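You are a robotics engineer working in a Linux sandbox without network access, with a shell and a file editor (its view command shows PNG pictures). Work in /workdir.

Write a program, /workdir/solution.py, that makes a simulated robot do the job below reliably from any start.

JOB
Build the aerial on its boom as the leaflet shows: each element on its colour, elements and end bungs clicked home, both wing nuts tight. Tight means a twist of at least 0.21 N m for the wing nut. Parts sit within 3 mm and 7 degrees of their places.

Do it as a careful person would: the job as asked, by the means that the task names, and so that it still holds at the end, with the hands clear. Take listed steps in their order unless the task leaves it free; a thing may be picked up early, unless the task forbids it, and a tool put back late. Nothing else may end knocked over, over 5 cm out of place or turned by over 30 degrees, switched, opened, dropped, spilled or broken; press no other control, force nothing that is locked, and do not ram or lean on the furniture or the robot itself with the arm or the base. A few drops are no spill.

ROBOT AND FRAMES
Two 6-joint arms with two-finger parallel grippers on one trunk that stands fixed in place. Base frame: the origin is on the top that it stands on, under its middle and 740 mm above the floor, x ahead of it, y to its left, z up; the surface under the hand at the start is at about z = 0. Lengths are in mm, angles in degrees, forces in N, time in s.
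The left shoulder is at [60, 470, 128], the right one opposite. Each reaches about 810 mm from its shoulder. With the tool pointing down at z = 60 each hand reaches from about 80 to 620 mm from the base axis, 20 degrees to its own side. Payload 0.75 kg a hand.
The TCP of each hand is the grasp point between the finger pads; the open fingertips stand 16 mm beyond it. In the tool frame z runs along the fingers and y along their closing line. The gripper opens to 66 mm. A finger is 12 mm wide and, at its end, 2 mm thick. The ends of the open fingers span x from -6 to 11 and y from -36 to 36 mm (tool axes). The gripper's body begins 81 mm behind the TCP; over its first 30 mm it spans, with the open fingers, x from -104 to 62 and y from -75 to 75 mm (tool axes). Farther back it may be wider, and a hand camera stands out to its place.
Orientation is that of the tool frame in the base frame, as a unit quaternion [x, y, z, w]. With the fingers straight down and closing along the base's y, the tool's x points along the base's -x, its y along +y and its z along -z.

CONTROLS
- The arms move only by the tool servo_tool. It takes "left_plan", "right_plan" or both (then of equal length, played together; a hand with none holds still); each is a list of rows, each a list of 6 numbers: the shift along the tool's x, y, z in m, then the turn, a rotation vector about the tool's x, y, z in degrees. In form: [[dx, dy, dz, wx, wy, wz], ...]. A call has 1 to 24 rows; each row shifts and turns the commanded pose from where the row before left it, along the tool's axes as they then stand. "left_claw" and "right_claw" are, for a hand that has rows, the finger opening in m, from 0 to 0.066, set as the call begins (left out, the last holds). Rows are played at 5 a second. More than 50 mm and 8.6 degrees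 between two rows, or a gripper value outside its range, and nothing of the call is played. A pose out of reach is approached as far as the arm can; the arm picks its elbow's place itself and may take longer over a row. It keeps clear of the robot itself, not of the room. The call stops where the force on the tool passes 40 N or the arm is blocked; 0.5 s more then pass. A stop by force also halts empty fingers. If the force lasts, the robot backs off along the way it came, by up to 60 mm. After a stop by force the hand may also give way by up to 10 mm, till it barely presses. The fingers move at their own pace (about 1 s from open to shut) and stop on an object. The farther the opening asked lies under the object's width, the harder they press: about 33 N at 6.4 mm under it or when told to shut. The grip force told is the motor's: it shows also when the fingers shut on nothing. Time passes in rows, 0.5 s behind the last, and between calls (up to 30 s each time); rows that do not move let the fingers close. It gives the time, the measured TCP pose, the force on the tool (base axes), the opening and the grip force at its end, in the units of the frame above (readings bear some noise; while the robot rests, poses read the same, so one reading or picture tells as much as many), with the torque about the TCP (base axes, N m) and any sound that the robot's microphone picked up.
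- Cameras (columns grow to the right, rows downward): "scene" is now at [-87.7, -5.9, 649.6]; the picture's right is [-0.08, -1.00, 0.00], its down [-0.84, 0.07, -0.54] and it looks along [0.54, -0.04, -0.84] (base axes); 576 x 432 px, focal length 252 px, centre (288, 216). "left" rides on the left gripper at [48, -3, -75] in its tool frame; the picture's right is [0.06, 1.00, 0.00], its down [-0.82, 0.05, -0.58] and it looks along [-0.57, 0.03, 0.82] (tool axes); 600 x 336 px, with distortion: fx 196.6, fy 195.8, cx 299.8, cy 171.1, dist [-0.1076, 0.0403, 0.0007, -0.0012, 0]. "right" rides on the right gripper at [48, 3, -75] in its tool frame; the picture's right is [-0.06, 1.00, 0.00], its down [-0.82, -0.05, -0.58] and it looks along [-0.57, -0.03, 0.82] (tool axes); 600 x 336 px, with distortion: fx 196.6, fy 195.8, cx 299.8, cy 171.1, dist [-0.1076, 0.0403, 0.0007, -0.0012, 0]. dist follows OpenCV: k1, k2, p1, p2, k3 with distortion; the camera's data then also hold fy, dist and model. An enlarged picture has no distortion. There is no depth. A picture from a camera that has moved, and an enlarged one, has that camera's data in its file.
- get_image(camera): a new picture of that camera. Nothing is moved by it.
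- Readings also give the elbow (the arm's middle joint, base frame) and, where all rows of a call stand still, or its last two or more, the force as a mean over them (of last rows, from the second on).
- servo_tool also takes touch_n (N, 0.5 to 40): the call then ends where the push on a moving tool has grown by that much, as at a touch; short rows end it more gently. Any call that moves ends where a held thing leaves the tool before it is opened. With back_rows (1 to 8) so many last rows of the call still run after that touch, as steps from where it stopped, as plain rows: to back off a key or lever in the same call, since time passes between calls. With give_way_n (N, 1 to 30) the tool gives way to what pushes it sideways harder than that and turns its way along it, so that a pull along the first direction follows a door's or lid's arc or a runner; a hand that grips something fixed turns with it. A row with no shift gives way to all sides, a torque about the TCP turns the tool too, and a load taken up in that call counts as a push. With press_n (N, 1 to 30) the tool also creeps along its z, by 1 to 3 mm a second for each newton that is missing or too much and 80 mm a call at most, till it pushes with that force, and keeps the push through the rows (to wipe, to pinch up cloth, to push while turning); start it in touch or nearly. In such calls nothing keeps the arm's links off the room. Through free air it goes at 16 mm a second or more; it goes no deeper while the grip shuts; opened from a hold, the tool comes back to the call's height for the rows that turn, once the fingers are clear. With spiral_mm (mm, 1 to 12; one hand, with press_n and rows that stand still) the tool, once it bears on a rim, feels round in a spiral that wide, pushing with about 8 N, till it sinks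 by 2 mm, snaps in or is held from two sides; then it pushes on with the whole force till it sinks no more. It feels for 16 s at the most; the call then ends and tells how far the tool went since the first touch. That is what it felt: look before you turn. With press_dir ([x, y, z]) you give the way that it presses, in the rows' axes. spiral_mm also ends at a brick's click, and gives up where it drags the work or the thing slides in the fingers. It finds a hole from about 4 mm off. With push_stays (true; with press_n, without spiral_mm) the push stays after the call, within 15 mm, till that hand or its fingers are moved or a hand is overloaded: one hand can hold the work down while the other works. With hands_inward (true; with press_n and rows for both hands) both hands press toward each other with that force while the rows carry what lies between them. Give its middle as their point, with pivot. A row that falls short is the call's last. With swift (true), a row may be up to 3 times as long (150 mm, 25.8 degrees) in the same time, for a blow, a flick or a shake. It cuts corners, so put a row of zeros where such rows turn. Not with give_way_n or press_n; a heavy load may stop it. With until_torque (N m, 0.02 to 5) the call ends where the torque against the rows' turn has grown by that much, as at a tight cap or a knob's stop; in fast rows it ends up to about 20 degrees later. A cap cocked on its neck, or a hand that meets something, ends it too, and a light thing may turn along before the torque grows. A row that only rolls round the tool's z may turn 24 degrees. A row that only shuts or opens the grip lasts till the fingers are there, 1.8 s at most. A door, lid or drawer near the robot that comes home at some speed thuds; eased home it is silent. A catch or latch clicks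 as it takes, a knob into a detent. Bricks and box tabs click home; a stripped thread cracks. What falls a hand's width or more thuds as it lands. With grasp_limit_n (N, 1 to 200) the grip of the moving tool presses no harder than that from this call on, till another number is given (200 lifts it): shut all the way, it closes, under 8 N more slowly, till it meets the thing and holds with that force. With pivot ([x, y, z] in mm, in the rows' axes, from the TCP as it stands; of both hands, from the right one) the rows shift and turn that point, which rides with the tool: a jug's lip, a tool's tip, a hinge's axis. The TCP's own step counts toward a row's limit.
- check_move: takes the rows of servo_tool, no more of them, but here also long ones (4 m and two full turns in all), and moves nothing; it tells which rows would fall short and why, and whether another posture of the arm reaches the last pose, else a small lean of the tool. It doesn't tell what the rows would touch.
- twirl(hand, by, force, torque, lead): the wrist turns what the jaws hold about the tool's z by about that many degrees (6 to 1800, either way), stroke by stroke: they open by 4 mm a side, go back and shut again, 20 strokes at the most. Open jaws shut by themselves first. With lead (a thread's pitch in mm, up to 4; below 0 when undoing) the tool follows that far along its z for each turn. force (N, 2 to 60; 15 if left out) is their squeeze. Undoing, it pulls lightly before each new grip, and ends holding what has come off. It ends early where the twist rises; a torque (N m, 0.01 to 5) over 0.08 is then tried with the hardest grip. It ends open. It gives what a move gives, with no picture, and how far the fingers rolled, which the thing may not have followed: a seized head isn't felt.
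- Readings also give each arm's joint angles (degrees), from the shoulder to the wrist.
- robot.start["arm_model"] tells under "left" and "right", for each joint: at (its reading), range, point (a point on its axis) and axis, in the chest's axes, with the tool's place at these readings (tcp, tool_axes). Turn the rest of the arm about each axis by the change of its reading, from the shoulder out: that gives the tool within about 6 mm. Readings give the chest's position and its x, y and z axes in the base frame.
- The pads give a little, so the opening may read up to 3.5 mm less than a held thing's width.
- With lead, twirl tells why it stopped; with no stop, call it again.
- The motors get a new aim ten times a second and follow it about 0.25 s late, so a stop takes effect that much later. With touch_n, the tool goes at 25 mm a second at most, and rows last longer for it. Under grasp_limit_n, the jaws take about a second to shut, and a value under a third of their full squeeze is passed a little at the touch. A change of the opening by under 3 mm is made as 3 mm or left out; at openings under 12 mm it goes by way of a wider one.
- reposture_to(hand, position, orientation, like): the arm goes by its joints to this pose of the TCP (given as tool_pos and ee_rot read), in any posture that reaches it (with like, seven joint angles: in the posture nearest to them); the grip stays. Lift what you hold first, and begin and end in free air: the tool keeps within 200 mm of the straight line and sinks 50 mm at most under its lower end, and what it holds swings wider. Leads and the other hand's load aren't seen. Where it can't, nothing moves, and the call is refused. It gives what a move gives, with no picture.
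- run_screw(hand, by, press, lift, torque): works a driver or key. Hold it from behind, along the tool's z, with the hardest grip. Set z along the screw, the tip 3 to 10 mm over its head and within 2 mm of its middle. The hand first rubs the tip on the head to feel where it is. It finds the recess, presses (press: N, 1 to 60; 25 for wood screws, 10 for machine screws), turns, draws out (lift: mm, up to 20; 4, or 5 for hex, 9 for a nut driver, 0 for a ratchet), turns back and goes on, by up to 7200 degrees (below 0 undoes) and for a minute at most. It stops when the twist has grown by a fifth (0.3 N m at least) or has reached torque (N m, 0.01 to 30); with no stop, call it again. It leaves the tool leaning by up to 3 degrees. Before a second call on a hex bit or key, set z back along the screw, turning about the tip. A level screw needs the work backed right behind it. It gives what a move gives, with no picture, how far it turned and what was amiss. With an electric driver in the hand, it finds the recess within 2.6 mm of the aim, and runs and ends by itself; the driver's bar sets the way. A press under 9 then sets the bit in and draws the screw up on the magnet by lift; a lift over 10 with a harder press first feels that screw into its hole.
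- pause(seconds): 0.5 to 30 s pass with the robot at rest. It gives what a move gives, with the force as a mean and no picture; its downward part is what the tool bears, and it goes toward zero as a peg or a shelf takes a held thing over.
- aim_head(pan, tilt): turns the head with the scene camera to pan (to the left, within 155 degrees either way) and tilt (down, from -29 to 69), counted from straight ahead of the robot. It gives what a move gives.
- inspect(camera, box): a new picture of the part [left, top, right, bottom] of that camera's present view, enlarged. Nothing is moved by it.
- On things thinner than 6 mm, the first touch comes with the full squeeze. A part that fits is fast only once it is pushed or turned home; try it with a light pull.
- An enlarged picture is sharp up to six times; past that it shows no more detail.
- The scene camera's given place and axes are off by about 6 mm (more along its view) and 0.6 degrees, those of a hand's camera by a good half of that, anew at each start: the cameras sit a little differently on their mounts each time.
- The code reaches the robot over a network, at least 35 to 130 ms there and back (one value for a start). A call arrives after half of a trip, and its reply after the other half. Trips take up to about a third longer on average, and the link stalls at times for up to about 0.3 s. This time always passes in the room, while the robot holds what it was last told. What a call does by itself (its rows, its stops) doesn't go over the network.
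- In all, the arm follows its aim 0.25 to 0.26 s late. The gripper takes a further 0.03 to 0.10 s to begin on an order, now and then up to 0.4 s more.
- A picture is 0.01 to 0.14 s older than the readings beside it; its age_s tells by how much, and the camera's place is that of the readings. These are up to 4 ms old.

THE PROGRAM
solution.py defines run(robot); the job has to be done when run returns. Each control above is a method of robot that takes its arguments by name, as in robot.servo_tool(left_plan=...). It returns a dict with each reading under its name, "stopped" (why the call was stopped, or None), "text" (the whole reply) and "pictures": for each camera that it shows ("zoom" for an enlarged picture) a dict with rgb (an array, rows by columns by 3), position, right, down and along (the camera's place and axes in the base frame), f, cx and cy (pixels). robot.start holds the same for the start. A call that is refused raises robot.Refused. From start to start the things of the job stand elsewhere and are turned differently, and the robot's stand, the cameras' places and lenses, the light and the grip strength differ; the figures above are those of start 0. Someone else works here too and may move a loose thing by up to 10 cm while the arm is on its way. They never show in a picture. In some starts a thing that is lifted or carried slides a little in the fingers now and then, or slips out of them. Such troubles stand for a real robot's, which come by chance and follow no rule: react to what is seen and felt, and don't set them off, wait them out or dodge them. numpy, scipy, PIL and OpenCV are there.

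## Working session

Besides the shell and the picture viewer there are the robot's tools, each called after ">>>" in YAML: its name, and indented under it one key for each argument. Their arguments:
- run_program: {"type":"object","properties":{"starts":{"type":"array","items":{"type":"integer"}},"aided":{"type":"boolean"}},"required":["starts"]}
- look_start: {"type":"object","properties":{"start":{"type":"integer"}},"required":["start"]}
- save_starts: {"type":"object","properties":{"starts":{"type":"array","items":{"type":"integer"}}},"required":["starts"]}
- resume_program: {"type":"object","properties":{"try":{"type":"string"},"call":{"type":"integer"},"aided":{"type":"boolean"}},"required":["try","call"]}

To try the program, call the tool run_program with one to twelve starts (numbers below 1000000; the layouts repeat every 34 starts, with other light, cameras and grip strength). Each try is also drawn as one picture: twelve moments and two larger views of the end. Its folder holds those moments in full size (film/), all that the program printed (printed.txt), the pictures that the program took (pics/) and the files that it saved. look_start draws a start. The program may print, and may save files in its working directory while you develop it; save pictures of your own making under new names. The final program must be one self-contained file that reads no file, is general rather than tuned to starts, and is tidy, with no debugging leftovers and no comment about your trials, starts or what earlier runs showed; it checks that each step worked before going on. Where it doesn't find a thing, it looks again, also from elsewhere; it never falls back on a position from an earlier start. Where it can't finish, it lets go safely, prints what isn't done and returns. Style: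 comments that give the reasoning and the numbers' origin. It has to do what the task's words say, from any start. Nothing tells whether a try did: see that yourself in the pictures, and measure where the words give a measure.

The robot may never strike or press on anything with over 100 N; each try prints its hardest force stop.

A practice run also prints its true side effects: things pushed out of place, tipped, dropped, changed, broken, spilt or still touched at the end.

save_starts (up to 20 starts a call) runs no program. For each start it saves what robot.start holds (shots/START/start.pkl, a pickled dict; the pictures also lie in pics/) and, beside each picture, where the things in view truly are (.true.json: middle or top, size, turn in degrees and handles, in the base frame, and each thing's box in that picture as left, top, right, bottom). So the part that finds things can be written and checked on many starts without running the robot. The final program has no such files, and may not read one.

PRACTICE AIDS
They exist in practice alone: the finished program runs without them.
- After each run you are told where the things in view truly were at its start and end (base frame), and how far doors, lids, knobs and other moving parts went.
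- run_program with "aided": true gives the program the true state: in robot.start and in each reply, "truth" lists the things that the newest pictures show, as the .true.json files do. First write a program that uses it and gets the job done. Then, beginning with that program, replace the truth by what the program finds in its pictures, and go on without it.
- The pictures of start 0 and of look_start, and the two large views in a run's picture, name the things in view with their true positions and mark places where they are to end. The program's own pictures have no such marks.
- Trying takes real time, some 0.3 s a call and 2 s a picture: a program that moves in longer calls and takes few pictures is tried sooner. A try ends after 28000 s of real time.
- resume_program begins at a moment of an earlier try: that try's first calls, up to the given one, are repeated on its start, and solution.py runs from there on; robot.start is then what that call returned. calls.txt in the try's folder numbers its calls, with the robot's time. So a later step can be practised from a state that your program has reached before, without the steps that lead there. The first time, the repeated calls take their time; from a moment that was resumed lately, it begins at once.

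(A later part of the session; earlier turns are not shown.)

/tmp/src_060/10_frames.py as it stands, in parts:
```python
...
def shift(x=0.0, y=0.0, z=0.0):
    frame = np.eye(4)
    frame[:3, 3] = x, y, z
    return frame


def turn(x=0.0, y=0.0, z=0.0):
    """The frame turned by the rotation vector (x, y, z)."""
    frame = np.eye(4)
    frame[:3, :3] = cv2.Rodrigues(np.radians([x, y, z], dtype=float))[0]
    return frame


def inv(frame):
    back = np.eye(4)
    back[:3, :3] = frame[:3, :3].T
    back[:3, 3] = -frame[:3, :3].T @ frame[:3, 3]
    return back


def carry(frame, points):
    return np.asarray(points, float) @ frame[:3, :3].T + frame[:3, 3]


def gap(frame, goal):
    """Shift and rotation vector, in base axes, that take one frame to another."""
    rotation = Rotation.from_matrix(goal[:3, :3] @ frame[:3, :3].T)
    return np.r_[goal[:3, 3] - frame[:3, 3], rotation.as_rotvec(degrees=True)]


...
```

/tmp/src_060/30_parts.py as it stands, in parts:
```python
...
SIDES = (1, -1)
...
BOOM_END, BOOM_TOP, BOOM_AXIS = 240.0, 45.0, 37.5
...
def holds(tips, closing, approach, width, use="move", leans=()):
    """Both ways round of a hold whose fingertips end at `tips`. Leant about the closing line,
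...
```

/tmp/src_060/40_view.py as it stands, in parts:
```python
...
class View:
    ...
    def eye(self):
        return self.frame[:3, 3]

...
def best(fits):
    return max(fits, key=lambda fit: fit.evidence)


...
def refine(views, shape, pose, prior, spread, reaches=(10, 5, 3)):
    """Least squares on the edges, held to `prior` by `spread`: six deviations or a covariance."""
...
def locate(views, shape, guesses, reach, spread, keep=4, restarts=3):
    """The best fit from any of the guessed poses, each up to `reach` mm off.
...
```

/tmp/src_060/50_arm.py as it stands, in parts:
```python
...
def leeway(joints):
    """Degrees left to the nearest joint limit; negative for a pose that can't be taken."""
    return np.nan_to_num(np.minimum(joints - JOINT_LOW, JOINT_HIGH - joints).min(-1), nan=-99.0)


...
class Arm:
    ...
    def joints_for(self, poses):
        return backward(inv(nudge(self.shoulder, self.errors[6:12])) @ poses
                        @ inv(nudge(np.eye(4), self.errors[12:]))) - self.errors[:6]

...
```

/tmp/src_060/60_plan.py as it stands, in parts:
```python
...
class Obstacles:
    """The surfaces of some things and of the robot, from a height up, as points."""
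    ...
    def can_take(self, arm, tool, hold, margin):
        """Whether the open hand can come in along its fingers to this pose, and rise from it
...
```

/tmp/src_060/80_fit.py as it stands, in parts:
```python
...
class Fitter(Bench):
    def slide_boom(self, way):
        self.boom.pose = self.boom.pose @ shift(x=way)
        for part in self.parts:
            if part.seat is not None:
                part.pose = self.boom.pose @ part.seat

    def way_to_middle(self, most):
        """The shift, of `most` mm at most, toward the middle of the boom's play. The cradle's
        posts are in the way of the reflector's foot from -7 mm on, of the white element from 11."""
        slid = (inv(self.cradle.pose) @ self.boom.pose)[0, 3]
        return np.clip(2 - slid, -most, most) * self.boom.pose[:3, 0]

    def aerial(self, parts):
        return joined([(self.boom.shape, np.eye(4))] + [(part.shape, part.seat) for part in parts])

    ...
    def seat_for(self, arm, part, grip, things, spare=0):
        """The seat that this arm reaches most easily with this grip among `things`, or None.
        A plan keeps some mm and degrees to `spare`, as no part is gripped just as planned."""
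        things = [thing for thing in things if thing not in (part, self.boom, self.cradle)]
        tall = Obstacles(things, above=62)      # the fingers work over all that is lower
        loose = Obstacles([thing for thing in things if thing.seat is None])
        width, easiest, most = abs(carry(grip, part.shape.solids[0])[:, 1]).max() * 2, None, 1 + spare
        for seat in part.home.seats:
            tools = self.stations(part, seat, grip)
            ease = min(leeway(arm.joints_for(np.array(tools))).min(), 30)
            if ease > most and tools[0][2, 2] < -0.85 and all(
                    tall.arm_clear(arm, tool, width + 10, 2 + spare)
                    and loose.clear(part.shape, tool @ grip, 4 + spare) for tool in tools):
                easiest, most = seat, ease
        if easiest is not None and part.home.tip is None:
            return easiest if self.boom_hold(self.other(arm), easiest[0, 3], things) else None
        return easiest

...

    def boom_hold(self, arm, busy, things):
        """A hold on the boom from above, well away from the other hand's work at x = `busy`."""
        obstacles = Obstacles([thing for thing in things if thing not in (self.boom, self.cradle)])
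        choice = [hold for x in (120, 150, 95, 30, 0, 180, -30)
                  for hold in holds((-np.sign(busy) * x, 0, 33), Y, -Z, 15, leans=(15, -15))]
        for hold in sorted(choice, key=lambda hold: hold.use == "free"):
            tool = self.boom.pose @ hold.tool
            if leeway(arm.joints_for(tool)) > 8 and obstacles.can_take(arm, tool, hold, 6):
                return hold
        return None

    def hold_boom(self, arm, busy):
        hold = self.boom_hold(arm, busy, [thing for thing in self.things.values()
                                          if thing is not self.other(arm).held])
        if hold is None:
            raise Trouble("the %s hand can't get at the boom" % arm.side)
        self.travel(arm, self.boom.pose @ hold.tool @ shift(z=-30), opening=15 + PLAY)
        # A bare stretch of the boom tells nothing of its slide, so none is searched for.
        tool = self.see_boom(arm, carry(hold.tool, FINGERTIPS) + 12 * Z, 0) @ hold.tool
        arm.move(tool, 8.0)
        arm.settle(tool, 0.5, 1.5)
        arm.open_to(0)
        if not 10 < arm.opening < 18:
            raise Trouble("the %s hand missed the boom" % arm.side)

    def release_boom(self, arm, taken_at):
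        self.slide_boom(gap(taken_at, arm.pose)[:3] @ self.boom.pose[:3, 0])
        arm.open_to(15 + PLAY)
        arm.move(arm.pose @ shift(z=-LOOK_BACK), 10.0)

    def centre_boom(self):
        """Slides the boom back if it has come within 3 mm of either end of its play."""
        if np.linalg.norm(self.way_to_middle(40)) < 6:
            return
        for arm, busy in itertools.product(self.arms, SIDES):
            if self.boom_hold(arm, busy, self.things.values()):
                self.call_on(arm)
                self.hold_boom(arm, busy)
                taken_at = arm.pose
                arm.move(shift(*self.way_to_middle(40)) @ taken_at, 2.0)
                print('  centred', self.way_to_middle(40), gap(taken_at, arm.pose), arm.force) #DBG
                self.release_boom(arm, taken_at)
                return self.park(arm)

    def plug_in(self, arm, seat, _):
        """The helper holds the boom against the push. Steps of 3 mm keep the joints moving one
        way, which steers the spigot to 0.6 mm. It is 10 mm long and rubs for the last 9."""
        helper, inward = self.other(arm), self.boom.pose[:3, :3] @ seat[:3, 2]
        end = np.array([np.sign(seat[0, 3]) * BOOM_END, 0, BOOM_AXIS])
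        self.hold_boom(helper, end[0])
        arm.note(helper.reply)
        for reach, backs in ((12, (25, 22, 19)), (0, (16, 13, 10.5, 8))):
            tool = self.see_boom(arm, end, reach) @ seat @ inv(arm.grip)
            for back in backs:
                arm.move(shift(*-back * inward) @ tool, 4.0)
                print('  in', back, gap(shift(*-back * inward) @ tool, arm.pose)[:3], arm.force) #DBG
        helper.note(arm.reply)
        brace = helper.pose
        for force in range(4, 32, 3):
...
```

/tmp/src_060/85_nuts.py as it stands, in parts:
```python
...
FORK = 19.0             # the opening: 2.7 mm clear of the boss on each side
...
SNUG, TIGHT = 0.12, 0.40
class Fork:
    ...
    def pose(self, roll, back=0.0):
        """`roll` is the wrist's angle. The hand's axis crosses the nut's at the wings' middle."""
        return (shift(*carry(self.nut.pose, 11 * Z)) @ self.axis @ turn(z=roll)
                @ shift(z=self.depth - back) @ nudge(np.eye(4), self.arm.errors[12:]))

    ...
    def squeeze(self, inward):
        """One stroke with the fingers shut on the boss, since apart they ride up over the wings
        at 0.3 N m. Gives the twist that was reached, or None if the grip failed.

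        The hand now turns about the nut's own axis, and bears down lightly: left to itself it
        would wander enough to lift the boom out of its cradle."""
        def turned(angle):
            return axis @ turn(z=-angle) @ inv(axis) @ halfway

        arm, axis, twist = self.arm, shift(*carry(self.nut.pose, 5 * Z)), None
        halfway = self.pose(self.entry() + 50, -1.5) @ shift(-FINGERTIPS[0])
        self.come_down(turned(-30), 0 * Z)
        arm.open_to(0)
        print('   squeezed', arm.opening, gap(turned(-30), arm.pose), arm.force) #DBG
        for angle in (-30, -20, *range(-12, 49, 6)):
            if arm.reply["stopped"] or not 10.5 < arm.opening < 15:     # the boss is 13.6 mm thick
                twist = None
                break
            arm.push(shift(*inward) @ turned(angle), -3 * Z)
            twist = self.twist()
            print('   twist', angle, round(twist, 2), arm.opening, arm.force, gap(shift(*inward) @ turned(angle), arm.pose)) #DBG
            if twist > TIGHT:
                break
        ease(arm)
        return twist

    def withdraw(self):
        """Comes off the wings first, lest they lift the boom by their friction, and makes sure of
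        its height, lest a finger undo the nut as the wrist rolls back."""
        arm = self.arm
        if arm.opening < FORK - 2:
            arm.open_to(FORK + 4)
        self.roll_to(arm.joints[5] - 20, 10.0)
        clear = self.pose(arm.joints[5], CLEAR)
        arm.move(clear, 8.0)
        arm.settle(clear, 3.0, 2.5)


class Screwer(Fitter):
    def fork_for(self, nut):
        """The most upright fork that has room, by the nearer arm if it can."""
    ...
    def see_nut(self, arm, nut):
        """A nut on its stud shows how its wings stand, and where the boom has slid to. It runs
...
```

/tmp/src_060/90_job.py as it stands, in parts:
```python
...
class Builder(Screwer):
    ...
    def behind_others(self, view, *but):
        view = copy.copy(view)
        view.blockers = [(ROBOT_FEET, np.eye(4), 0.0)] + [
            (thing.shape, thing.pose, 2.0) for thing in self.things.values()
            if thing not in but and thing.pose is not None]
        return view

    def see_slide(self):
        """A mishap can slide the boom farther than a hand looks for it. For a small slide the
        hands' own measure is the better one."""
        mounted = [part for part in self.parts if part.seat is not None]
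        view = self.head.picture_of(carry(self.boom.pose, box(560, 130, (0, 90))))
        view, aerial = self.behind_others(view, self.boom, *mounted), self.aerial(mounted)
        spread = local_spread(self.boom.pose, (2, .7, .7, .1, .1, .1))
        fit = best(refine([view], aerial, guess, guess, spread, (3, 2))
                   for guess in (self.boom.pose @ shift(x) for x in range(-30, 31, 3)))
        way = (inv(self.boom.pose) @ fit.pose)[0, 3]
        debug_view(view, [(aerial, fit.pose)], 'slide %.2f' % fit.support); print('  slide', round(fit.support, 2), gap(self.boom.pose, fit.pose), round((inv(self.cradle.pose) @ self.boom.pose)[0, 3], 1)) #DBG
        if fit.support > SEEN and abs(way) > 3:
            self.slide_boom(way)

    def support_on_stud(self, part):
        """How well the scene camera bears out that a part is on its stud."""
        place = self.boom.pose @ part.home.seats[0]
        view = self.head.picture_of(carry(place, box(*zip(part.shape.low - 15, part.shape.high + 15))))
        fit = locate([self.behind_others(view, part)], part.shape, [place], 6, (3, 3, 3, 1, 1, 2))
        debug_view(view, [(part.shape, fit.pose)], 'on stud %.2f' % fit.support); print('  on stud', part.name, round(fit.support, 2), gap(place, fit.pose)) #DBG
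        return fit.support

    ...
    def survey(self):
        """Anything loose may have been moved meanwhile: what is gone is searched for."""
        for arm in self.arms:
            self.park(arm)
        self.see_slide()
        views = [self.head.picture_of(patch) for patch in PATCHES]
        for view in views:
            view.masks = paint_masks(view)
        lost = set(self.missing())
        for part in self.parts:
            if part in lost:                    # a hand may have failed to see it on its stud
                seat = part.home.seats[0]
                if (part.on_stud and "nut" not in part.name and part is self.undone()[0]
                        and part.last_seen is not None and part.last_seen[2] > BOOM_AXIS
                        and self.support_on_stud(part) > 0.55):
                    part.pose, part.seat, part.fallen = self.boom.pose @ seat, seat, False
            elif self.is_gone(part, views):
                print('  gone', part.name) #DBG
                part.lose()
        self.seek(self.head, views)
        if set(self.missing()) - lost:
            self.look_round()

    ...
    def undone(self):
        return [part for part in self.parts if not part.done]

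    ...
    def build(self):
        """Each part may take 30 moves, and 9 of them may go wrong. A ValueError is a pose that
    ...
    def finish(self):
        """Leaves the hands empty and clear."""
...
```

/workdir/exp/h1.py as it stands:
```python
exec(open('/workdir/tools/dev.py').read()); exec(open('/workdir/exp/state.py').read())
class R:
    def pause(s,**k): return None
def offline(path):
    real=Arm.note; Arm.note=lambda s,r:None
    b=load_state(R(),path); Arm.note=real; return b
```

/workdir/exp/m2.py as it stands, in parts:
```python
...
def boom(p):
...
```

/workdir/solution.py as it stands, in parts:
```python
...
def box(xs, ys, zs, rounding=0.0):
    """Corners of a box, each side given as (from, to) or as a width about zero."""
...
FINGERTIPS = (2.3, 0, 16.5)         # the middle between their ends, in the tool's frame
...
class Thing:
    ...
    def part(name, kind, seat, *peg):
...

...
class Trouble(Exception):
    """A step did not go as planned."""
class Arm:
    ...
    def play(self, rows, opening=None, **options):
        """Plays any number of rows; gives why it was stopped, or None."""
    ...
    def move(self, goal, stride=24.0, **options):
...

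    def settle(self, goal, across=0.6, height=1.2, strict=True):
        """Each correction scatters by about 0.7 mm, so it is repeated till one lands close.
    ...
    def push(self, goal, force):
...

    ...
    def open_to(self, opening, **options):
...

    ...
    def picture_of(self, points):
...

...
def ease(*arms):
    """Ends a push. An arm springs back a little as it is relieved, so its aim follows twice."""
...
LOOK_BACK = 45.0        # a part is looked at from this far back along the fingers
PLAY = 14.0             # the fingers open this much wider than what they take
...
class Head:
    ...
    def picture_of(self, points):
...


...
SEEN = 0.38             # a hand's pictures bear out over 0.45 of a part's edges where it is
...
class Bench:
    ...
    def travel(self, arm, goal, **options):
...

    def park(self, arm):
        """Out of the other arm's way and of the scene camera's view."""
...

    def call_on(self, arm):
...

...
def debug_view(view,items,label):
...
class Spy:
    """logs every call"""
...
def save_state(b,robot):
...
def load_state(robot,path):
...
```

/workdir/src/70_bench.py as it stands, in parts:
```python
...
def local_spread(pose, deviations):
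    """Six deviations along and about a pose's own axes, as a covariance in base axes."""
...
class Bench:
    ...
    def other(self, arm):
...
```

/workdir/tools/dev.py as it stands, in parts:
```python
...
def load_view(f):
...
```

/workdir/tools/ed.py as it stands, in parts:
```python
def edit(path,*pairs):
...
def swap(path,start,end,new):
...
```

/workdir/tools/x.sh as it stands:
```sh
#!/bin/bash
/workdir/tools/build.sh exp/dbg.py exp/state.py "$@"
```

```bash
cd /workdir; sed -n 47,56p tools/dev.py; cat > /tmp/t1.py <<'E'
exec(open('/workdir/exp/h1.py').read())
import time
for d,st,vs in (('060_start86',1241,(239,246)),('060_start86',1358,(261,265))):
  b=offline('/workdir/runs/%s/state%d.pkl'%(d,st))
  for n in vs:
    view=load_view('/workdir/runs/%s/v%03d.pkl'%(d,n)); view=view[0] if isinstance(view,tuple) else view
    mounted=[p for p in b.parts if p.seat is not None]; aerial=b.aerial(mounted)
    t=time.process_time()
    spread = local_spread(b.boom.pose, (2, .7, .7, .1, .1, .1))
    fit = best(refine([view], aerial, guess, guess, spread, (3, 2)) for guess in (b.boom.pose @ shift(x) for x in range(-30, 31, 3)))
    print(n,'plain',round(fit.support,2),gap(b.boom.pose,fit.pose),'%.1f s'%(time.process_time()-t))
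    t=time.process_time()
    axis=shift(z=BOOM_AXIS)
    guesses=[b.boom.pose @ shift(end*216,0,BOOM_AXIS) @ turn(y=1.6*end) @ turn(z=1.8*side) @ turn(x=roll) @ shift(-end*216,0,-BOOM_AXIS) for end in SIDES for side in SIDES for roll in (0,9,-9)]
    fit=locate([view],aerial,guesses,20,(4,3,3,3,.5,.5),keep=6,restarts=0)
    rel=inv(b.boom.pose)@fit.pose
    print('   lifted',round(fit.support,2),carry(rel,np.array([(-216,0,37.5),(216,0,37.5)])).round(1).tolist(),gap(np.eye(4),rel)[3:],'%.1f s'%(time.process_time()-t))
E
python3 /tmp/t1.py
```

```text
def load_view(f):
    d=pickle.load(open(f,'rb')); v=View.__new__(View); v.rgb=cv2.imdecode(d['rgb'],1); v.size=np.array(v.rgb.shape[1::-1]); v.focal,v.centre,v.frame=d['focal'],d['centre'],d['frame']
    v.blockers=[(Shape([(s,'') for s in sol]),p,m) for sol,p,m in d['blockers']]; v.slopes={}; v.masks=None; v.label=d['label']; v.pose=d['pose']; return v
def views_of(pattern,word):
    return [load_view(f) for f in sorted(glob.glob(pattern)) if word in pickle.load(open(f,'rb'))['label']]
239 plain 0.33 [ 0.56  3.81  0.57  0.02 -0.01 -0.04] 5.2 s
   lifted 0.55 [[-217.4, 11.9, 47.5], [214.3, 1.6, 36.0]] [ 8.87  1.41 -1.48] 3.3 s
246 plain 0.33 [ 0.55  3.74  0.57  0.02 -0.01 -0.03] 5.3 s
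   lifted 0.54 [[-217.7, 12.1, 47.4], [214.0, 1.0, 36.8]] [ 8.85  1.29 -1.59] 4.0 s
261 plain 0.31 [ 0.52 -8.48  0.36  0.01 -0.01 -0.02] 5.5 s
   lifted 0.55 [[-205.9, 16.5, 50.9], [225.6, 0.1, 37.1]] [-0.05  1.83 -2.18] 3.5 s
265 plain 0.32 [ 0.51 -8.89  0.44  0.   -0.01 -0.01] 6.0 s
   lifted 0.54 [[-205.8, 16.9, 50.1], [225.7, 0.3, 36.8]] [-0.03  1.76 -2.21] 4.1 s
```

```bash
cd /workdir; cat > /tmp/e.py <<'E'
import sys; sys.path.insert(0,'/workdir/tools')
from ed import *
edit('src/85_nuts.py',
'''        The hand now turns about the nut's own axis, and bears down lightly: left to itself it
        would wander enough to lift the boom out of its cradle."""
''','''        The hand now turns about the nut's own axis. Left to itself it would wander enough to lift
        the boom out of its cradle, so it bears down, till 4 N of that show in the readings, and
        eases off only when the fingers are open."""
''',
'''        arm, axis, twist = self.arm, shift(*carry(self.nut.pose, 5 * Z)), None
''','''        arm, axis, twist, weight = self.arm, shift(*carry(self.nut.pose, 5 * Z)), None, 4
''',
'''            arm.push(shift(*inward) @ turned(angle), -3 * Z)
            twist = self.twist()
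            print('   twist', angle, round(twist, 2), arm.opening, arm.force, gap(shift(*inward) @ turned(angle), arm.pose)) #DBG
            if twist > TIGHT:
                break
        ease(arm)
''','''            arm.push(shift(*inward) @ turned(angle), -weight * Z)
            twist, weight = self.twist(), np.clip(weight + (4 - arm.force[2]) / 3, 3, 14)
            print('   twist', angle, round(twist, 2), arm.opening, arm.force, gap(shift(*inward) @ turned(angle), arm.pose), round(weight, 1)) #DBG
            if twist > TIGHT:
                break
        arm.open_to(FORK + 4)
        ease(arm)
''',
'''        if arm.opening < FORK - 2:
            arm.open_to(FORK + 4)
''','')
swap('src/80_fit.py','    def centre_boom(self):','    def plug_in','''    def hand_for_boom(self):
        for arm, busy in itertools.product(self.arms, SIDES):
            hold = self.boom_hold(arm, busy, self.things.values())
            if hold is not None:
                self.call_on(arm)
                return arm, hold
        return None, None

    def centre_boom(self):
        """Slides the boom back if it has come within 3 mm of either end of its play."""
        if np.linalg.norm(self.way_to_middle(40)) < 6:
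            return
        arm, hold = self.hand_for_boom()
        if hold is not None:
            self.hold_boom(arm, hold)
            taken_at = arm.pose
            arm.move(shift(*self.way_to_middle(40)) @ taken_at, 2.0)
            print('  centred', self.way_to_middle(40), gap(taken_at, arm.pose), arm.force) #DBG
            self.release_boom(arm, taken_at)
            self.park(arm)

    def right_boom(self, pose):
        """Puts back a boom that lies like this, with one end on a post of its cradle. Pressed down
        and drawn to either side, that end drops in as it passes the gap between the posts."""
        self.slide_boom((inv(self.boom.pose) @ pose)[0, 3])
        arm, hold = self.hand_for_boom()
        if hold is None:
            return
        tool = self.boom.pose @ hold.tool
        taking = shift(*gap(tool, pose @ hold.tool)[:3]) @ tool
        self.travel(arm, taking @ shift(z=-30), opening=15 + PLAY)
        arm.move(taking, 8.0)
        arm.settle(taking, 1.0, 1.5)
        arm.open_to(0)
        print('  righting', carry(hold.tool, FINGERTIPS), arm.opening, gap(tool, arm.pose)) #DBG
        self.slide_boom(self.way_to_middle(40) @ self.boom.pose[:3, 0])
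        tool, across = self.boom.pose @ hold.tool, self.boom.pose[:3, 1]
        arm.move(shift(z=taking[2, 3] - tool[2, 3]) @ tool, 2.0)
        for side in (0, *SIDES, 0):
            arm.push(tool, 3 * side * across - 5 * Z)
            print('   push', gap(tool, arm.pose), arm.force, arm.opening) #DBG
        self.release_boom(arm, tool)
        self.park(arm)

''')
swap('src/80_fit.py','    def hold_boom(self, arm, busy):','        self.travel(arm, self.boom.pose @ hold.tool @ shift(z=-30)','''    def hold_boom(self, arm, hold):
''')
edit('src/80_fit.py',
'''        self.hold_boom(helper, end[0])
''','''        hold = self.boom_hold(helper, end[0], [thing for thing in self.things.values()
                                               if thing is not arm.held])
        if hold is None:
            raise Trouble("the %s hand can't get at the boom" % helper.side)
        self.hold_boom(helper, hold)
''',
'''        arm.open_to(15 + PLAY)
        arm.move(arm.pose @ shift(z=-LOOK_BACK), 10.0)
''','''        arm.open_to(15 + PLAY)
        ease(arm)
        arm.move(arm.pose @ shift(z=-LOOK_BACK), 10.0)
''')
swap('src/90_job.py','    def see_slide(self):','    def support_on_stud','''    def check_boom(self, may_right=True):
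        """A mishap can slide the boom farther than a hand looks for it, or lift one of its ends on
        to a post, 12 mm up and 14 to the side. Where it lies, over 0.5 of its edges are borne out.
        For a small slide the hands' own measure is the better one."""
        mounted = [part for part in self.parts if part.seat is not None]
        view = self.head.picture_of(carry(self.boom.pose, box(560, 130, (0, 90))))
        view, aerial = self.behind_others(view, self.boom, *mounted), self.aerial(mounted)
        spread = local_spread(self.boom.pose, (2, .7, .7, .1, .1, .1))
        fit = best(refine([view], aerial, guess, guess, spread, (3, 2))
                   for guess in (self.boom.pose @ shift(x) for x in range(-30, 31, 3)))
        way = (inv(self.boom.pose) @ fit.pose)[0, 3]
        debug_view(view, [(aerial, fit.pose)], 'slide %.2f' % fit.support); print('  slide', round(fit.support, 2), gap(self.boom.pose, fit.pose), round((inv(self.cradle.pose) @ self.boom.pose)[0, 3], 1)) #DBG
        if fit.support < 0.5 and may_right:
            guesses = [self.boom.pose @ shift(end, 0, BOOM_AXIS) @ turn(y=np.degrees(6 / end))
                       @ turn(z=1.8 * side) @ turn(x=roll) @ shift(-end, 0, -BOOM_AXIS)
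                       for end in (216, -216) for side in SIDES for roll in (0, 9, -9)]
            lifted = locate([view], aerial, guesses, 20, (4, 3, 3, 3, .5, .5), keep=6, restarts=0)
            debug_view(view, [(aerial, lifted.pose)], 'lifted %.2f' % lifted.support); print('  lifted', round(lifted.support, 2), carry(inv(self.boom.pose) @ lifted.pose, np.array([(-216, 0, 37.5), (216, 0, 37.5)])).round(1).tolist(), gap(self.boom.pose, lifted.pose)[3:]) #DBG
            if lifted.support > max(SEEN, fit.support + 0.1):
                self.right_boom(lifted.pose)
                return self.check_boom(may_right=False)
        if fit.support > SEEN and abs(way) > 3:
            self.slide_boom(way)

''')
edit('src/90_job.py','self.see_slide()','self.check_boom()')
E
python3 /tmp/e.py; grep -n "see_slide" src/*.py exp/*.py | head; grep -n "STATE" runs/060_start86/printed.txt | sed -n 24,30p
cat > exp/e60.py <<'E'

def run(robot):
    robot = Spy(robot)
    b = load_state(robot, '/workdir/runs/060_start86/state1241.pkl')
    robot.n = 1080
    nut = b.things['first nut']; nut.done = False
    b.slide_boom(-1.0)
    try:
        fork = b.fork_for(nut); arm = fork.arm
        for _ in range(3):
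            b.see_nut(arm, nut)
            seen = inv(b.boom.pose) @ nut.pose
            inward = (b.way_to_middle(7.5) / 5 - np.clip(carry(seen, 8 * Z)[1], -6, 6) * b.boom.pose[:3, 1])
            twist = fork.squeeze(inward); print('   after', arm.pose[:3, 3], arm.force)
            fork.withdraw()
            if twist and twist > TIGHT: break
        b.see_nut(arm, nut); nut.done = True
        for a in b.arms: b.park(a)
        b.check_boom()
        save_state(b, robot)
        for end, side, dx in ((216, 1, 0), (216, -1, 7), (-216, 1, -4), (-216, -1, 0)):
            print('MISPLACE', end, side, dx)
            arm, hold = b.hand_for_boom()
            b.hold_boom(arm, hold)
            goal = b.boom.pose @ shift(end + dx, 0, BOOM_AXIS) @ turn(z=2.2 * side) @ shift(-end, 0, -BOOM_AXIS)
            tilt = shift(end, 0, BOOM_AXIS) @ turn(y=np.degrees(10.5 / end)) @ shift(-end, 0, -BOOM_AXIS)
            arm.move(b.boom.pose @ tilt @ hold.tool, 3.0)
            arm.settle(b.boom.pose @ tilt @ hold.tool, 2, 2, strict=False)
            arm.move(goal @ tilt @ hold.tool, 3.0)
            arm.settle(goal @ tilt @ hold.tool, 1.5, 2, strict=False)
            arm.move(shift(z=-4) @ goal @ tilt @ hold.tool, 3.0)
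            arm.open_to(35); arm.move(arm.pose @ shift(z=-50), 10.0); b.park(arm)
            b.check_boom()
            b.check_boom()
        b.build()
    except Trouble as t:
        print('Stopped', t)
    b.finish()
    print([p.name for p in b.undone()])
E
tools/x.sh exp/e60.py; python3 -c "import ast;ast.parse(open('/workdir/solution.py').read())"
```

```text
347:STATE 867 wall 1830 cpu 234 sim 1583
423:STATE 1241 wall 2434 cpu 260 sim 2215
433:STATE 1267 wall 2468 cpu 267 sim 2261
468:STATE 1358 wall 2640 cpu 279 sim 2419
474:STATE 1369 wall 2738 cpu 361 sim 2424
479:STATE 1385 wall 2839 cpu 425 sim 2567
484:STATE 1403 wall 2930 cpu 488 sim 2647
2720 solution.py
```

>>> resume_program:
  try: "060_start86"
  call: 1078

```text
start 86: the program crashed; ended at 2079 s after 66 calls; force stops 0; side effects: none; picture: runs/061_start86/film.png
truly, at the start (base frame, mm): 
truly, at the end (base frame, mm): loop dipole middle [379.0, 9.0, 45.0], turned 90.0 degrees; orange rain cover middle [378.0, 9.0, 60.0], turned 90.0 degrees; three-rod reflector middle [379.0, 108.0, 78.0], turned -90.0 degrees; red element middle [378.0, -58.0, 48.0], turned 90.0 degrees; yellow element middle [378.0, -105.0, 48.0], turned -90.0 degrees; green element middle [378.0, -152.0, 48.0], turned -90.0 degrees; blue element middle [378.0, -199.0, 48.0], turned 90.0 degrees; white element middle [377.0, -246.0, 48.0], turned 89.0 degrees; wing nut middle [142.0, -232.0, 7.0], turned 30.0 degrees; wing nut middle [378.0, 10.0, 80.0], turned 37.0 degrees; black end bung middle [379.0, 184.0, 37.0], turned 86.0 degrees; black end bung middle [377.0, -301.0, 37.0], turned 16.0 degrees; tool block middle [368.0, 820.0, 35.0], turned 0.0 degrees
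  fork left 0 0
[v1]  nut [0.6  0.36 0.46] [-72.95   0.22  73.44] yaw -86 [0. 0.]
   squeezed 11.7 [-0.8  -0.32  1.21  0.68  0.73 -0.1 ] [-1.54  1.99 -0.31]
   twist -30 0.03 11.7 [ 3.6  -4.32  8.73] [ 0.33  0.02  0.46 -0.26  0.07 -0.21] 3.0
   twist -20 0.11 11.7 [ 2.68 -3.22  3.85] [ 0.38  0.37  0.46 -0.13 -0.26  1.01] 3.0
   twist -12 0.12 11.8 [-2.93  4.25  0.1 ] [ 0.49  1.03  0.67 -0.15 -0.16  1.16] 4.4
   twist -6 0.15 11.9 [ 0.88 -0.89  3.63] [ 0.8   0.87  0.57 -0.11  0.07  1.06] 4.5
   twist 0 0.2 12.1 [ 0.47 -1.08  3.13] [ 0.74  0.73  0.38  0.11 -0.14  1.57] 4.8
   twist 6 0.23 12.1 [ 3.32 -4.53  6.8 ] [ 0.98  0.61  0.38  0.1  -0.08  1.63] 3.8
   twist 12 0.25 12.3 [-2.75  3.92  0.27] [ 0.74  0.71  0.47 -0.03 -0.04  1.76] 5.1
   twist 18 0.25 12.3 [-3.58  4.27 -0.18] [ 0.62  0.93  0.35 -0.33 -0.26  1.75] 6.5
   twist 24 0.29 12.4 [-2.52  3.3   0.84] [ 0.44  0.83  0.37 -0.03 -0.02  2.15] 7.5
   twist 30 0.33 12.5 [-0.91  0.65  5.35] [0.57 0.86 0.28 0.08 0.06 2.48] 7.1
   twist 36 0.38 12.5 [-1.92  2.23  3.47] [ 0.52  0.9   0.36 -0.02 -0.22  2.49] 7.2
   twist 42 0.4 12.7 [-0.55  0.23  6.44] [ 0.5   0.83  0.26 -0.04 -0.15  2.64] 6.4
   after [377.79  10.43  88.76] [ 0.23 -0.21 -0.49]
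[v2]  nut [0.63] [-69.08  -0.64  73.09] yaw 37 [0. 0.]
[v3]  slide 0.59 [ 0.06  1.3  -0.11  0.03  0.   -0.05] -0.2
STATE 1145 wall 1523 cpu 11 sim 2079
MISPLACE 216 1 0
Traceback (most recent call last):
  File "solution.py", line 2705, in run
    b.hold_boom(arm, hold)
    ~~~~~~~~~~~^^^^^^^^^^^
  File "solution.py", line 1977, in hold_boom
    self.travel(arm, self.boom.pose @ hold.tool @ shift(z=-30), opening=15 + PLAY)
                                      ^^^^^^^^^
AttributeError: 'NoneType' object has no attribute 'tool'
```

```bash
cd /workdir; sed -n 1,135p src/60_plan.py
```

```text
# ---------------------------------------------------------------------------------------------
# Planning: keeping clear of things, and the chain of holds that brings a part to its place
# ---------------------------------------------------------------------------------------------

LOOK_BACK = 45.0        # a part is looked at from this far back along the fingers
PLAY = 14.0             # the fingers open this much wider than what they take

# The robot's own feet and the post of its head, from the scene picture.
ROBOT_FEET = Shape([(rod((0, 0, 0), (0, 0, 30), 48), "black"),
                    (rod((0, 0, 0), (-60, 0, 400), 36), "black")]
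                   + [(solid, "black") for y in (470, -470) for solid in (
                       rod((60, y, 0), (60, y, 10), 103), rod((60, y, 0), (60, y, 165), 85),
                       box((-150, 60), (y - 60, y + 60), (0, 80)))])
FEET_CLOUD = ROBOT_FEET.cloud(8.0)


def headroom(tool, opening):
    """How far a hand has to be raised from this pose to stay 1 mm above the table."""
    return max(0.0, 1.0 - carry(tool, hand_shape(round(opening)).corners)[:, 2].min())


class Obstacles:
    """The surfaces of some things and of the robot, from a height up, as points."""

    def __init__(self, things, above=-99.0, robot=FEET_CLOUD):
        clouds = [carry(thing.pose, thing.kind.cloud) for thing in things if thing.pose is not None]
        points = np.vstack(clouds + [robot])
        points = points[points[:, 2] > above]
        self.points, self.tree = points[np.argsort(points[:, 1])], cKDTree(points)

    def room(self, shape, pose, enough):
        """How far a shape is from the nearest of them, as far as `enough`."""
        corners = carry(pose, shape.corners)
        low, high = corners.min(0) - enough, corners.max(0) + enough
        near = self.points[slice(*np.searchsorted(self.points[:, 1], (low[1], high[1])))]
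        near = carry(inv(pose), near[((near > low) & (near < high)).all(1)])
        near = near[((near > shape.low - enough) & (near < shape.high + enough)).all(1)]
        return shape.distance(near).min(initial=enough)

    def clear(self, shape, pose, margin, floor=0.0):
        """Whether a shape keeps `margin` from all of them, and stays over the height `floor`."""
        return (carry(pose, shape.corners)[:, 2].min() >= floor
                and self.room(shape, pose, margin + 0.1) >= margin)

    def arm_clear(self, arm, tool, opening, margin, floor=0.0, strict=True):
        """The same for a hand and its forearm, which is taken as 45 mm in radius."""
        joints = arm.joints_for(tool)
        if strict and leeway(joints) < 0:
            return False
        hand = hand_shape(round(opening))
        if not (self.clear(hand, tool, margin, floor) and SHOULDERS.clear(hand, tool, margin, floor)):
            return False
        elbow = carry(arm.shoulder @ turn(z=joints[0]) @ turn(y=joints[1]), UPPER_ARM)
        wrist = carry(tool, (0, 0, -WRIST_TO_TCP))
        return self.tree.query(np.linspace(wrist, elbow, 8)[:6])[0].min() > 45 + margin

    def can_take(self, arm, tool, hold, margin):
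        """Whether the open hand can come in along its fingers to this pose, and rise from it
        without passing the wrist's singularity."""
        rise = np.array([raised(tool @ shift(z=-back), height)
                         for back in (0, LOOK_BACK) for height in (20, 45, 70)])
        if (arm.joints_for(rise)[:, 4] < JOINT_LOW[4] - 3).any():
            return False
        return all(self.arm_clear(arm, tool @ shift(z=-back), hold.width + PLAY, margin, -3.0)
                   for back in (0, 15, 30, LOOK_BACK))

    def ways_out(self, part, lifting=True):
        """The ways to lift a part, the shortest first: straight up, or first sideways from under
        the boom. Without `lifting` they end on the table, 30 mm clear of everything."""
        def room(motion):
            return self.room(part.shape, motion @ part.pose, 31)

        def step(x=0.0, y=0.0, z=0.0, yaw=0.0):
            return np.array([x, y, z, 0, 0, yaw])

        def ways(low):
            margin = min(2, room(shift(z=low)) - 0.5)
            asides = [step(*carry(turn(z=angle), reach * X)[:2], low, yaw)
                      for reach in range(0, 181, 20) for angle in range(0, 360 if reach else 1, 20)
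                      for yaw in (0, 30, -30, 60, -60)]
            for aside in sorted(asides, key=lambda step: np.linalg.norm(step * (1, 1, 0, 0, 0, 3))):
                moved = aside[:2].any() or aside[5]
                rise = motions(part, aside, aside + step(z=60 - low)) if lifting else []
                if (all(room(motion) >= (5 if moved else margin) for motion in rise)
                        and (lifting or room(motions(part, aside, aside)[0]) > 30)):
                    slide = motions(part, step(z=low), aside)
                    if all(room(motion) >= margin for motion in slide):
                        yield [shift(z=low)] + slide + rise

        if not lifting:
            return ways(2)
        # Raised by 8 mm, a rod that lay on the cradle's rail is midway between it and the boom.
        # Fingers that reach under the boom may have no room for that.
        roomy = max((8, 4), key=lambda z: min(room(shift(z=z)), 3))
        return itertools.chain(*(itertools.islice(ways(low), 40) for low in (roomy, 2)))

    def way_out(self, arm, tool, opening, ways):
        """The first of these ways on which the arm is clear too, or None."""
        return next((way for way in ways if all(self.arm_clear(arm, motion @ tool, opening, 1, -9)
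                                                for motion in way[::-1])), None)


# The robot keeps its hands farther from its shoulders than these are thick, as check_move tells.
SHOULDERS = Obstacles([], robot=Shape([(rod((60, y, 95), (60, y, 165), 116), "")
                                       for y in (470, -470)]).cloud(8.0))


def motions(part, start, end):
    """The motions, 8 mm or 4 degrees apart, between two steps of a part about its middle."""
    middle = shift(*part.middle)
    count = int(max(np.linalg.norm((end - start)[:3]) / 8, abs(end - start)[5] / 4)) + 1
    return [nudge(middle, step) @ inv(middle) for step in np.linspace(start, end, count + 1)[1:]]


Move = collections.namedtuple("Move", "arm hold taken put drag", defaults=(None,))


class Route:
    """Finds the next move of a part: the arm, the hold, the part's pose as that hold sees it,
    where on the table to put it down again (None if it can be mounted straight away), and the
    way there if it is dragged.

    For a part that is put aside, `later` also has what will be in the way when its turn comes."""

    def __init__(self, arms, part, obstacles, margin, later=None):
        self.part, self.obstacles, self.margin, self.later = part, obstacles, margin, later
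        self.grips = list(itertools.product(arms, part.kind.holds))
        self.around, self.ways = later or obstacles, obstacles.ways_out(part)
        self.places, self.known = None, {}

    def lay_out(self, goal, rests):
        """Places to put the part down, well inside the table's edges, the handiest first."""
        grid = np.array(list(itertools.product(range(110, 501, 30), range(-500, 401, 30), [10.0])))
```

```bash
cd /workdir; ls runs/061_start86/*.pkl; cat > /tmp/t2.py <<'E'
exec(open('/workdir/exp/h1.py').read())
b=offline('/workdir/runs/061_start86/state1145.pkl')
things=list(b.things.values())
obstacles = Obstacles([t for t in things if t not in (b.boom, b.cradle)])
for arm in b.arms:
  for x in (-232,-110,-105,-100,-35,-30,-28,-25,22.6,70,117,164,232):
    row=[]
    for hold in holds((x,0,33),Y,-Z,15,leans=(15,-15)):
        tool=b.boom.pose@hold.tool
        row.append('%s'%max([m for m in (1,2,3,4,6) if leeway(arm.joints_for(tool))>8 and obstacles.can_take(arm,tool,hold,m)],default='-' if leeway(arm.joints_for(tool))>8 else 'x'))
    print(arm.side,x,' '.join(row))
E
python3 /tmp/t2.py
```

```text
runs/061_start86/state1145.pkl
runs/061_start86/v001.pkl
runs/061_start86/v002.pkl
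runs/061_start86/v003.pkl
left -232 4 - 4 4 - 4
left -110 - - - - - -
left -105 - - - - - -
left -100 - - - - - -
left -35 x x - - x -
left -30 x x - - x -
left -28 x x - x x -
left -25 x x - x x -
left 22.6 x x x x x -
left 70 x x x x x x
left 117 x x x x x x
left 164 x x x x x x
left 232 x x x x x x
right -232 x x x x x x
right -110 x - x x - x
right -105 x - x x - x
right -100 x - x x - x
right -35 1 6 x - 6 x
right -30 4 4 x - 4 x
right -28 4 2 x 2 4 x
right -25 4 - - 4 3 x
right 22.6 4 - 3 4 3 -
right 70 4 - 3 4 3 -
right 117 4 - 3 4 3 -
right 164 4 - 3 4 3 -
right 232 4 4 4 4 4 4
```

```bash
cd /workdir; cat > /tmp/e.py <<'E'
import sys; sys.path.insert(0,'/workdir/tools')
from ed import *
swap('src/80_fit.py','    def boom_hold(self, arm, busy, things):','    def hold_boom','''    def boom_hold(self, arm, places, things, margin):
        """A hold on the boom from above, at one of these places along it, or None."""
        obstacles = Obstacles([thing for thing in things if thing not in (self.boom, self.cradle)])
        choice = [hold for x in places for hold in holds((x, 0, 33), Y, -Z, 15, leans=(15, -15))]
        for hold in sorted(choice, key=lambda hold: hold.use == "free"):
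            tool = self.boom.pose @ hold.tool
            if leeway(arm.joints_for(tool)) > 8 and obstacles.can_take(arm, tool, hold, margin):
                return hold
        return None

    def bracing_hold(self, arm, busy, things):
        """One that is well away from the other hand's work at x = `busy`."""
        places = -np.sign(busy) * np.array([120, 150, 95, 30, 0, 180, -30])
        return self.boom_hold(arm, places, things, 6)

''')
swap('src/80_fit.py','    def hand_for_boom(self):','    def centre_boom','''    def hand_for_boom(self):
        """An arm and a hold to move the boom with: between the elements, if they are on."""
        for margin, arm in itertools.product((6, 3), self.arms):
            hold = self.boom_hold(arm, (23, 70, -28, 117, 164, -110, -150), self.things.values(), margin)
            if hold is not None:
                self.call_on(arm)
                return arm, hold
        return None, None

''')
edit('src/80_fit.py','return easiest if self.boom_hold(self.other(arm), easiest[0, 3], things) else None','return easiest if self.bracing_hold(self.other(arm), easiest[0, 3], things) else None',
'''        hold = self.boom_hold(helper, end[0], [thing for thing in self.things.values()
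                                               if thing is not arm.held])
''','''        hold = self.bracing_hold(helper, end[0], [thing for thing in self.things.values()
                                                  if thing is not arm.held])
''')
E
python3 /tmp/e.py; grep -n "boom_hold" src/*.py exp/p2.py
cat > exp/e61.py <<'E'

def run(robot):
    robot = Spy(robot)
    b = load_state(robot, '/workdir/runs/061_start86/state1145.pkl')
    b.things['first nut'].done = True
    try:
        for end, side, dx in ((216, 1, 0), (216, -1, 7), (-216, 1, -4), (-216, -1, 0)):
            print('MISPLACE', end, side, dx)
            arm, hold = b.hand_for_boom()
            b.hold_boom(arm, hold)
            goal = b.boom.pose @ shift(end + dx, 0, BOOM_AXIS) @ turn(z=2.4 * side) @ shift(-end, 0, -BOOM_AXIS)
            tilt = shift(end, 0, BOOM_AXIS) @ turn(y=np.degrees(12 / end)) @ shift(-end, 0, -BOOM_AXIS)
            arm.move(b.boom.pose @ tilt @ hold.tool, 3.0)
            arm.settle(b.boom.pose @ tilt @ hold.tool, 2, 2, strict=False)
            arm.move(goal @ tilt @ hold.tool, 3.0)
            arm.settle(goal @ tilt @ hold.tool, 1.5, 2, strict=False)
            arm.move(shift(z=-4) @ goal @ tilt @ hold.tool, 3.0)
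            arm.open_to(30); arm.move(arm.pose @ shift(z=-50), 10.0); b.park(arm)
            b.check_boom()
    except Trouble as t:
        print('Stopped', t)
    b.finish()
    save_state(b, robot)
E
tools/x.sh exp/e61.py
```

```text
src/80_fit.py:215:    def boom_hold(self, arm, places, things, margin):
src/80_fit.py:228:        return self.boom_hold(arm, places, things, 6)
src/80_fit.py:249:            hold = self.boom_hold(arm, (23, 70, -28, 117, 164, -110, -150), self.things.values(), margin)
2709 solution.py
```

```bash
cd /workdir; tail -3 runs/061_start86/calls.txt; tail -2 runs/061_start86/log.txt | cut -c1-200
```

```text
1142 2076.1 s servo_tool
1143 2078.6 s servo_tool
1144 2078.7 s inspect
#1144 [1518] servo_tool {'left_plan': 9} t=2079 p=[250.3 476.2 297.7] q=[ -5.  -31.1   0.  105.3   3.1 104.2  -7.3] F=[-0.3  1.  -1.6] T=[-0.01 -0.12 -0.01] w=22.6 g=0 | 
#1145 [1518] inspect {'camera': 'scene', 'box': [195, 128, 371, 260]} | 
```

>>> resume_program:
  try: "061_start86"
  call: 1144

```text
start 86: the program ran to its end; ended at 2194 s after 47 calls; force stops 0; side effects: none; picture: runs/062_start86/film.png
truly, at the start (base frame, mm): 
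truly, at the end (base frame, mm): loop dipole middle [379.0, 9.0, 52.0], turned 89.0 degrees; orange rain cover middle [376.0, 8.0, 67.0], turned 90.0 degrees; three-rod reflector middle [369.0, 109.0, 87.0], turned -91.0 degrees; red element middle [378.0, -58.0, 54.0], turned 90.0 degrees; yellow element middle [377.0, -105.0, 53.0], turned -91.0 degrees; green element middle [377.0, -152.0, 52.0], turned -91.0 degrees; blue element middle [376.0, -199.0, 51.0], turned 90.0 degrees; white element middle [376.0, -246.0, 50.0], turned 89.0 degrees; wing nut middle [142.0, -232.0, 7.0], turned 30.0 degrees; wing nut middle [373.0, 9.0, 87.0], turned 37.0 degrees; black end bung middle [382.0, 184.0, 49.0], turned -174.0 degrees; black end bung middle [377.0, -300.0, 38.0], turned 7.0 degrees; tool block middle [368.0, 820.0, 35.0], turned 0.0 degrees
MISPLACE 216 1 0
  aerial 0.77 [-0.96  0.21  0.3 ] [-0.07 -0.16 -0.11]
[v1]  boom 0.86 [-0.94  0.31  0.19] [-0.09 -0.16 -0.07]
[v2]  slide 0.32 [-0.18  0.15 -0.15  0.02  0.   -0.02] -1.1
[v3]  lifted 0.59 [[-214.2, -11.6, 40.7], [217.6, 2.0, 34.7]] [ 0.79 -0.12  1.8 ]
  righting [-28.   0.  33.] 14.1 [-7.23 -1.66  0.47  0.44 -0.38  0.28]
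   push [-2.7   1.57  0.44  0.22  0.09  0.3 ] [-2.27  2.08 13.14] 13.9
   push [-2.4   1.67  0.54  0.23  0.09  0.13] [-8.61 -1.59  8.79] 13.9
   push [-2.29  1.46  0.32  0.14  0.17  0.13] [ 1.11  0.54 12.63] 13.9
   push [-2.09  1.56  0.32  0.14  0.17  0.13] [-3.49  0.41 12.2 ] 13.9
[v4]  slide 0.34 [ 0.42  0.51  0.31  0.   -0.01 -0.01] 0.4
MISPLACE 216 -1 7
  aerial 0.19 [ 0.53  1.03 -0.12] [-0.06  0.03 -0.16]
Stopped the boom can't be made out
STATE 1192 wall 1846 cpu 17 sim 2194
```

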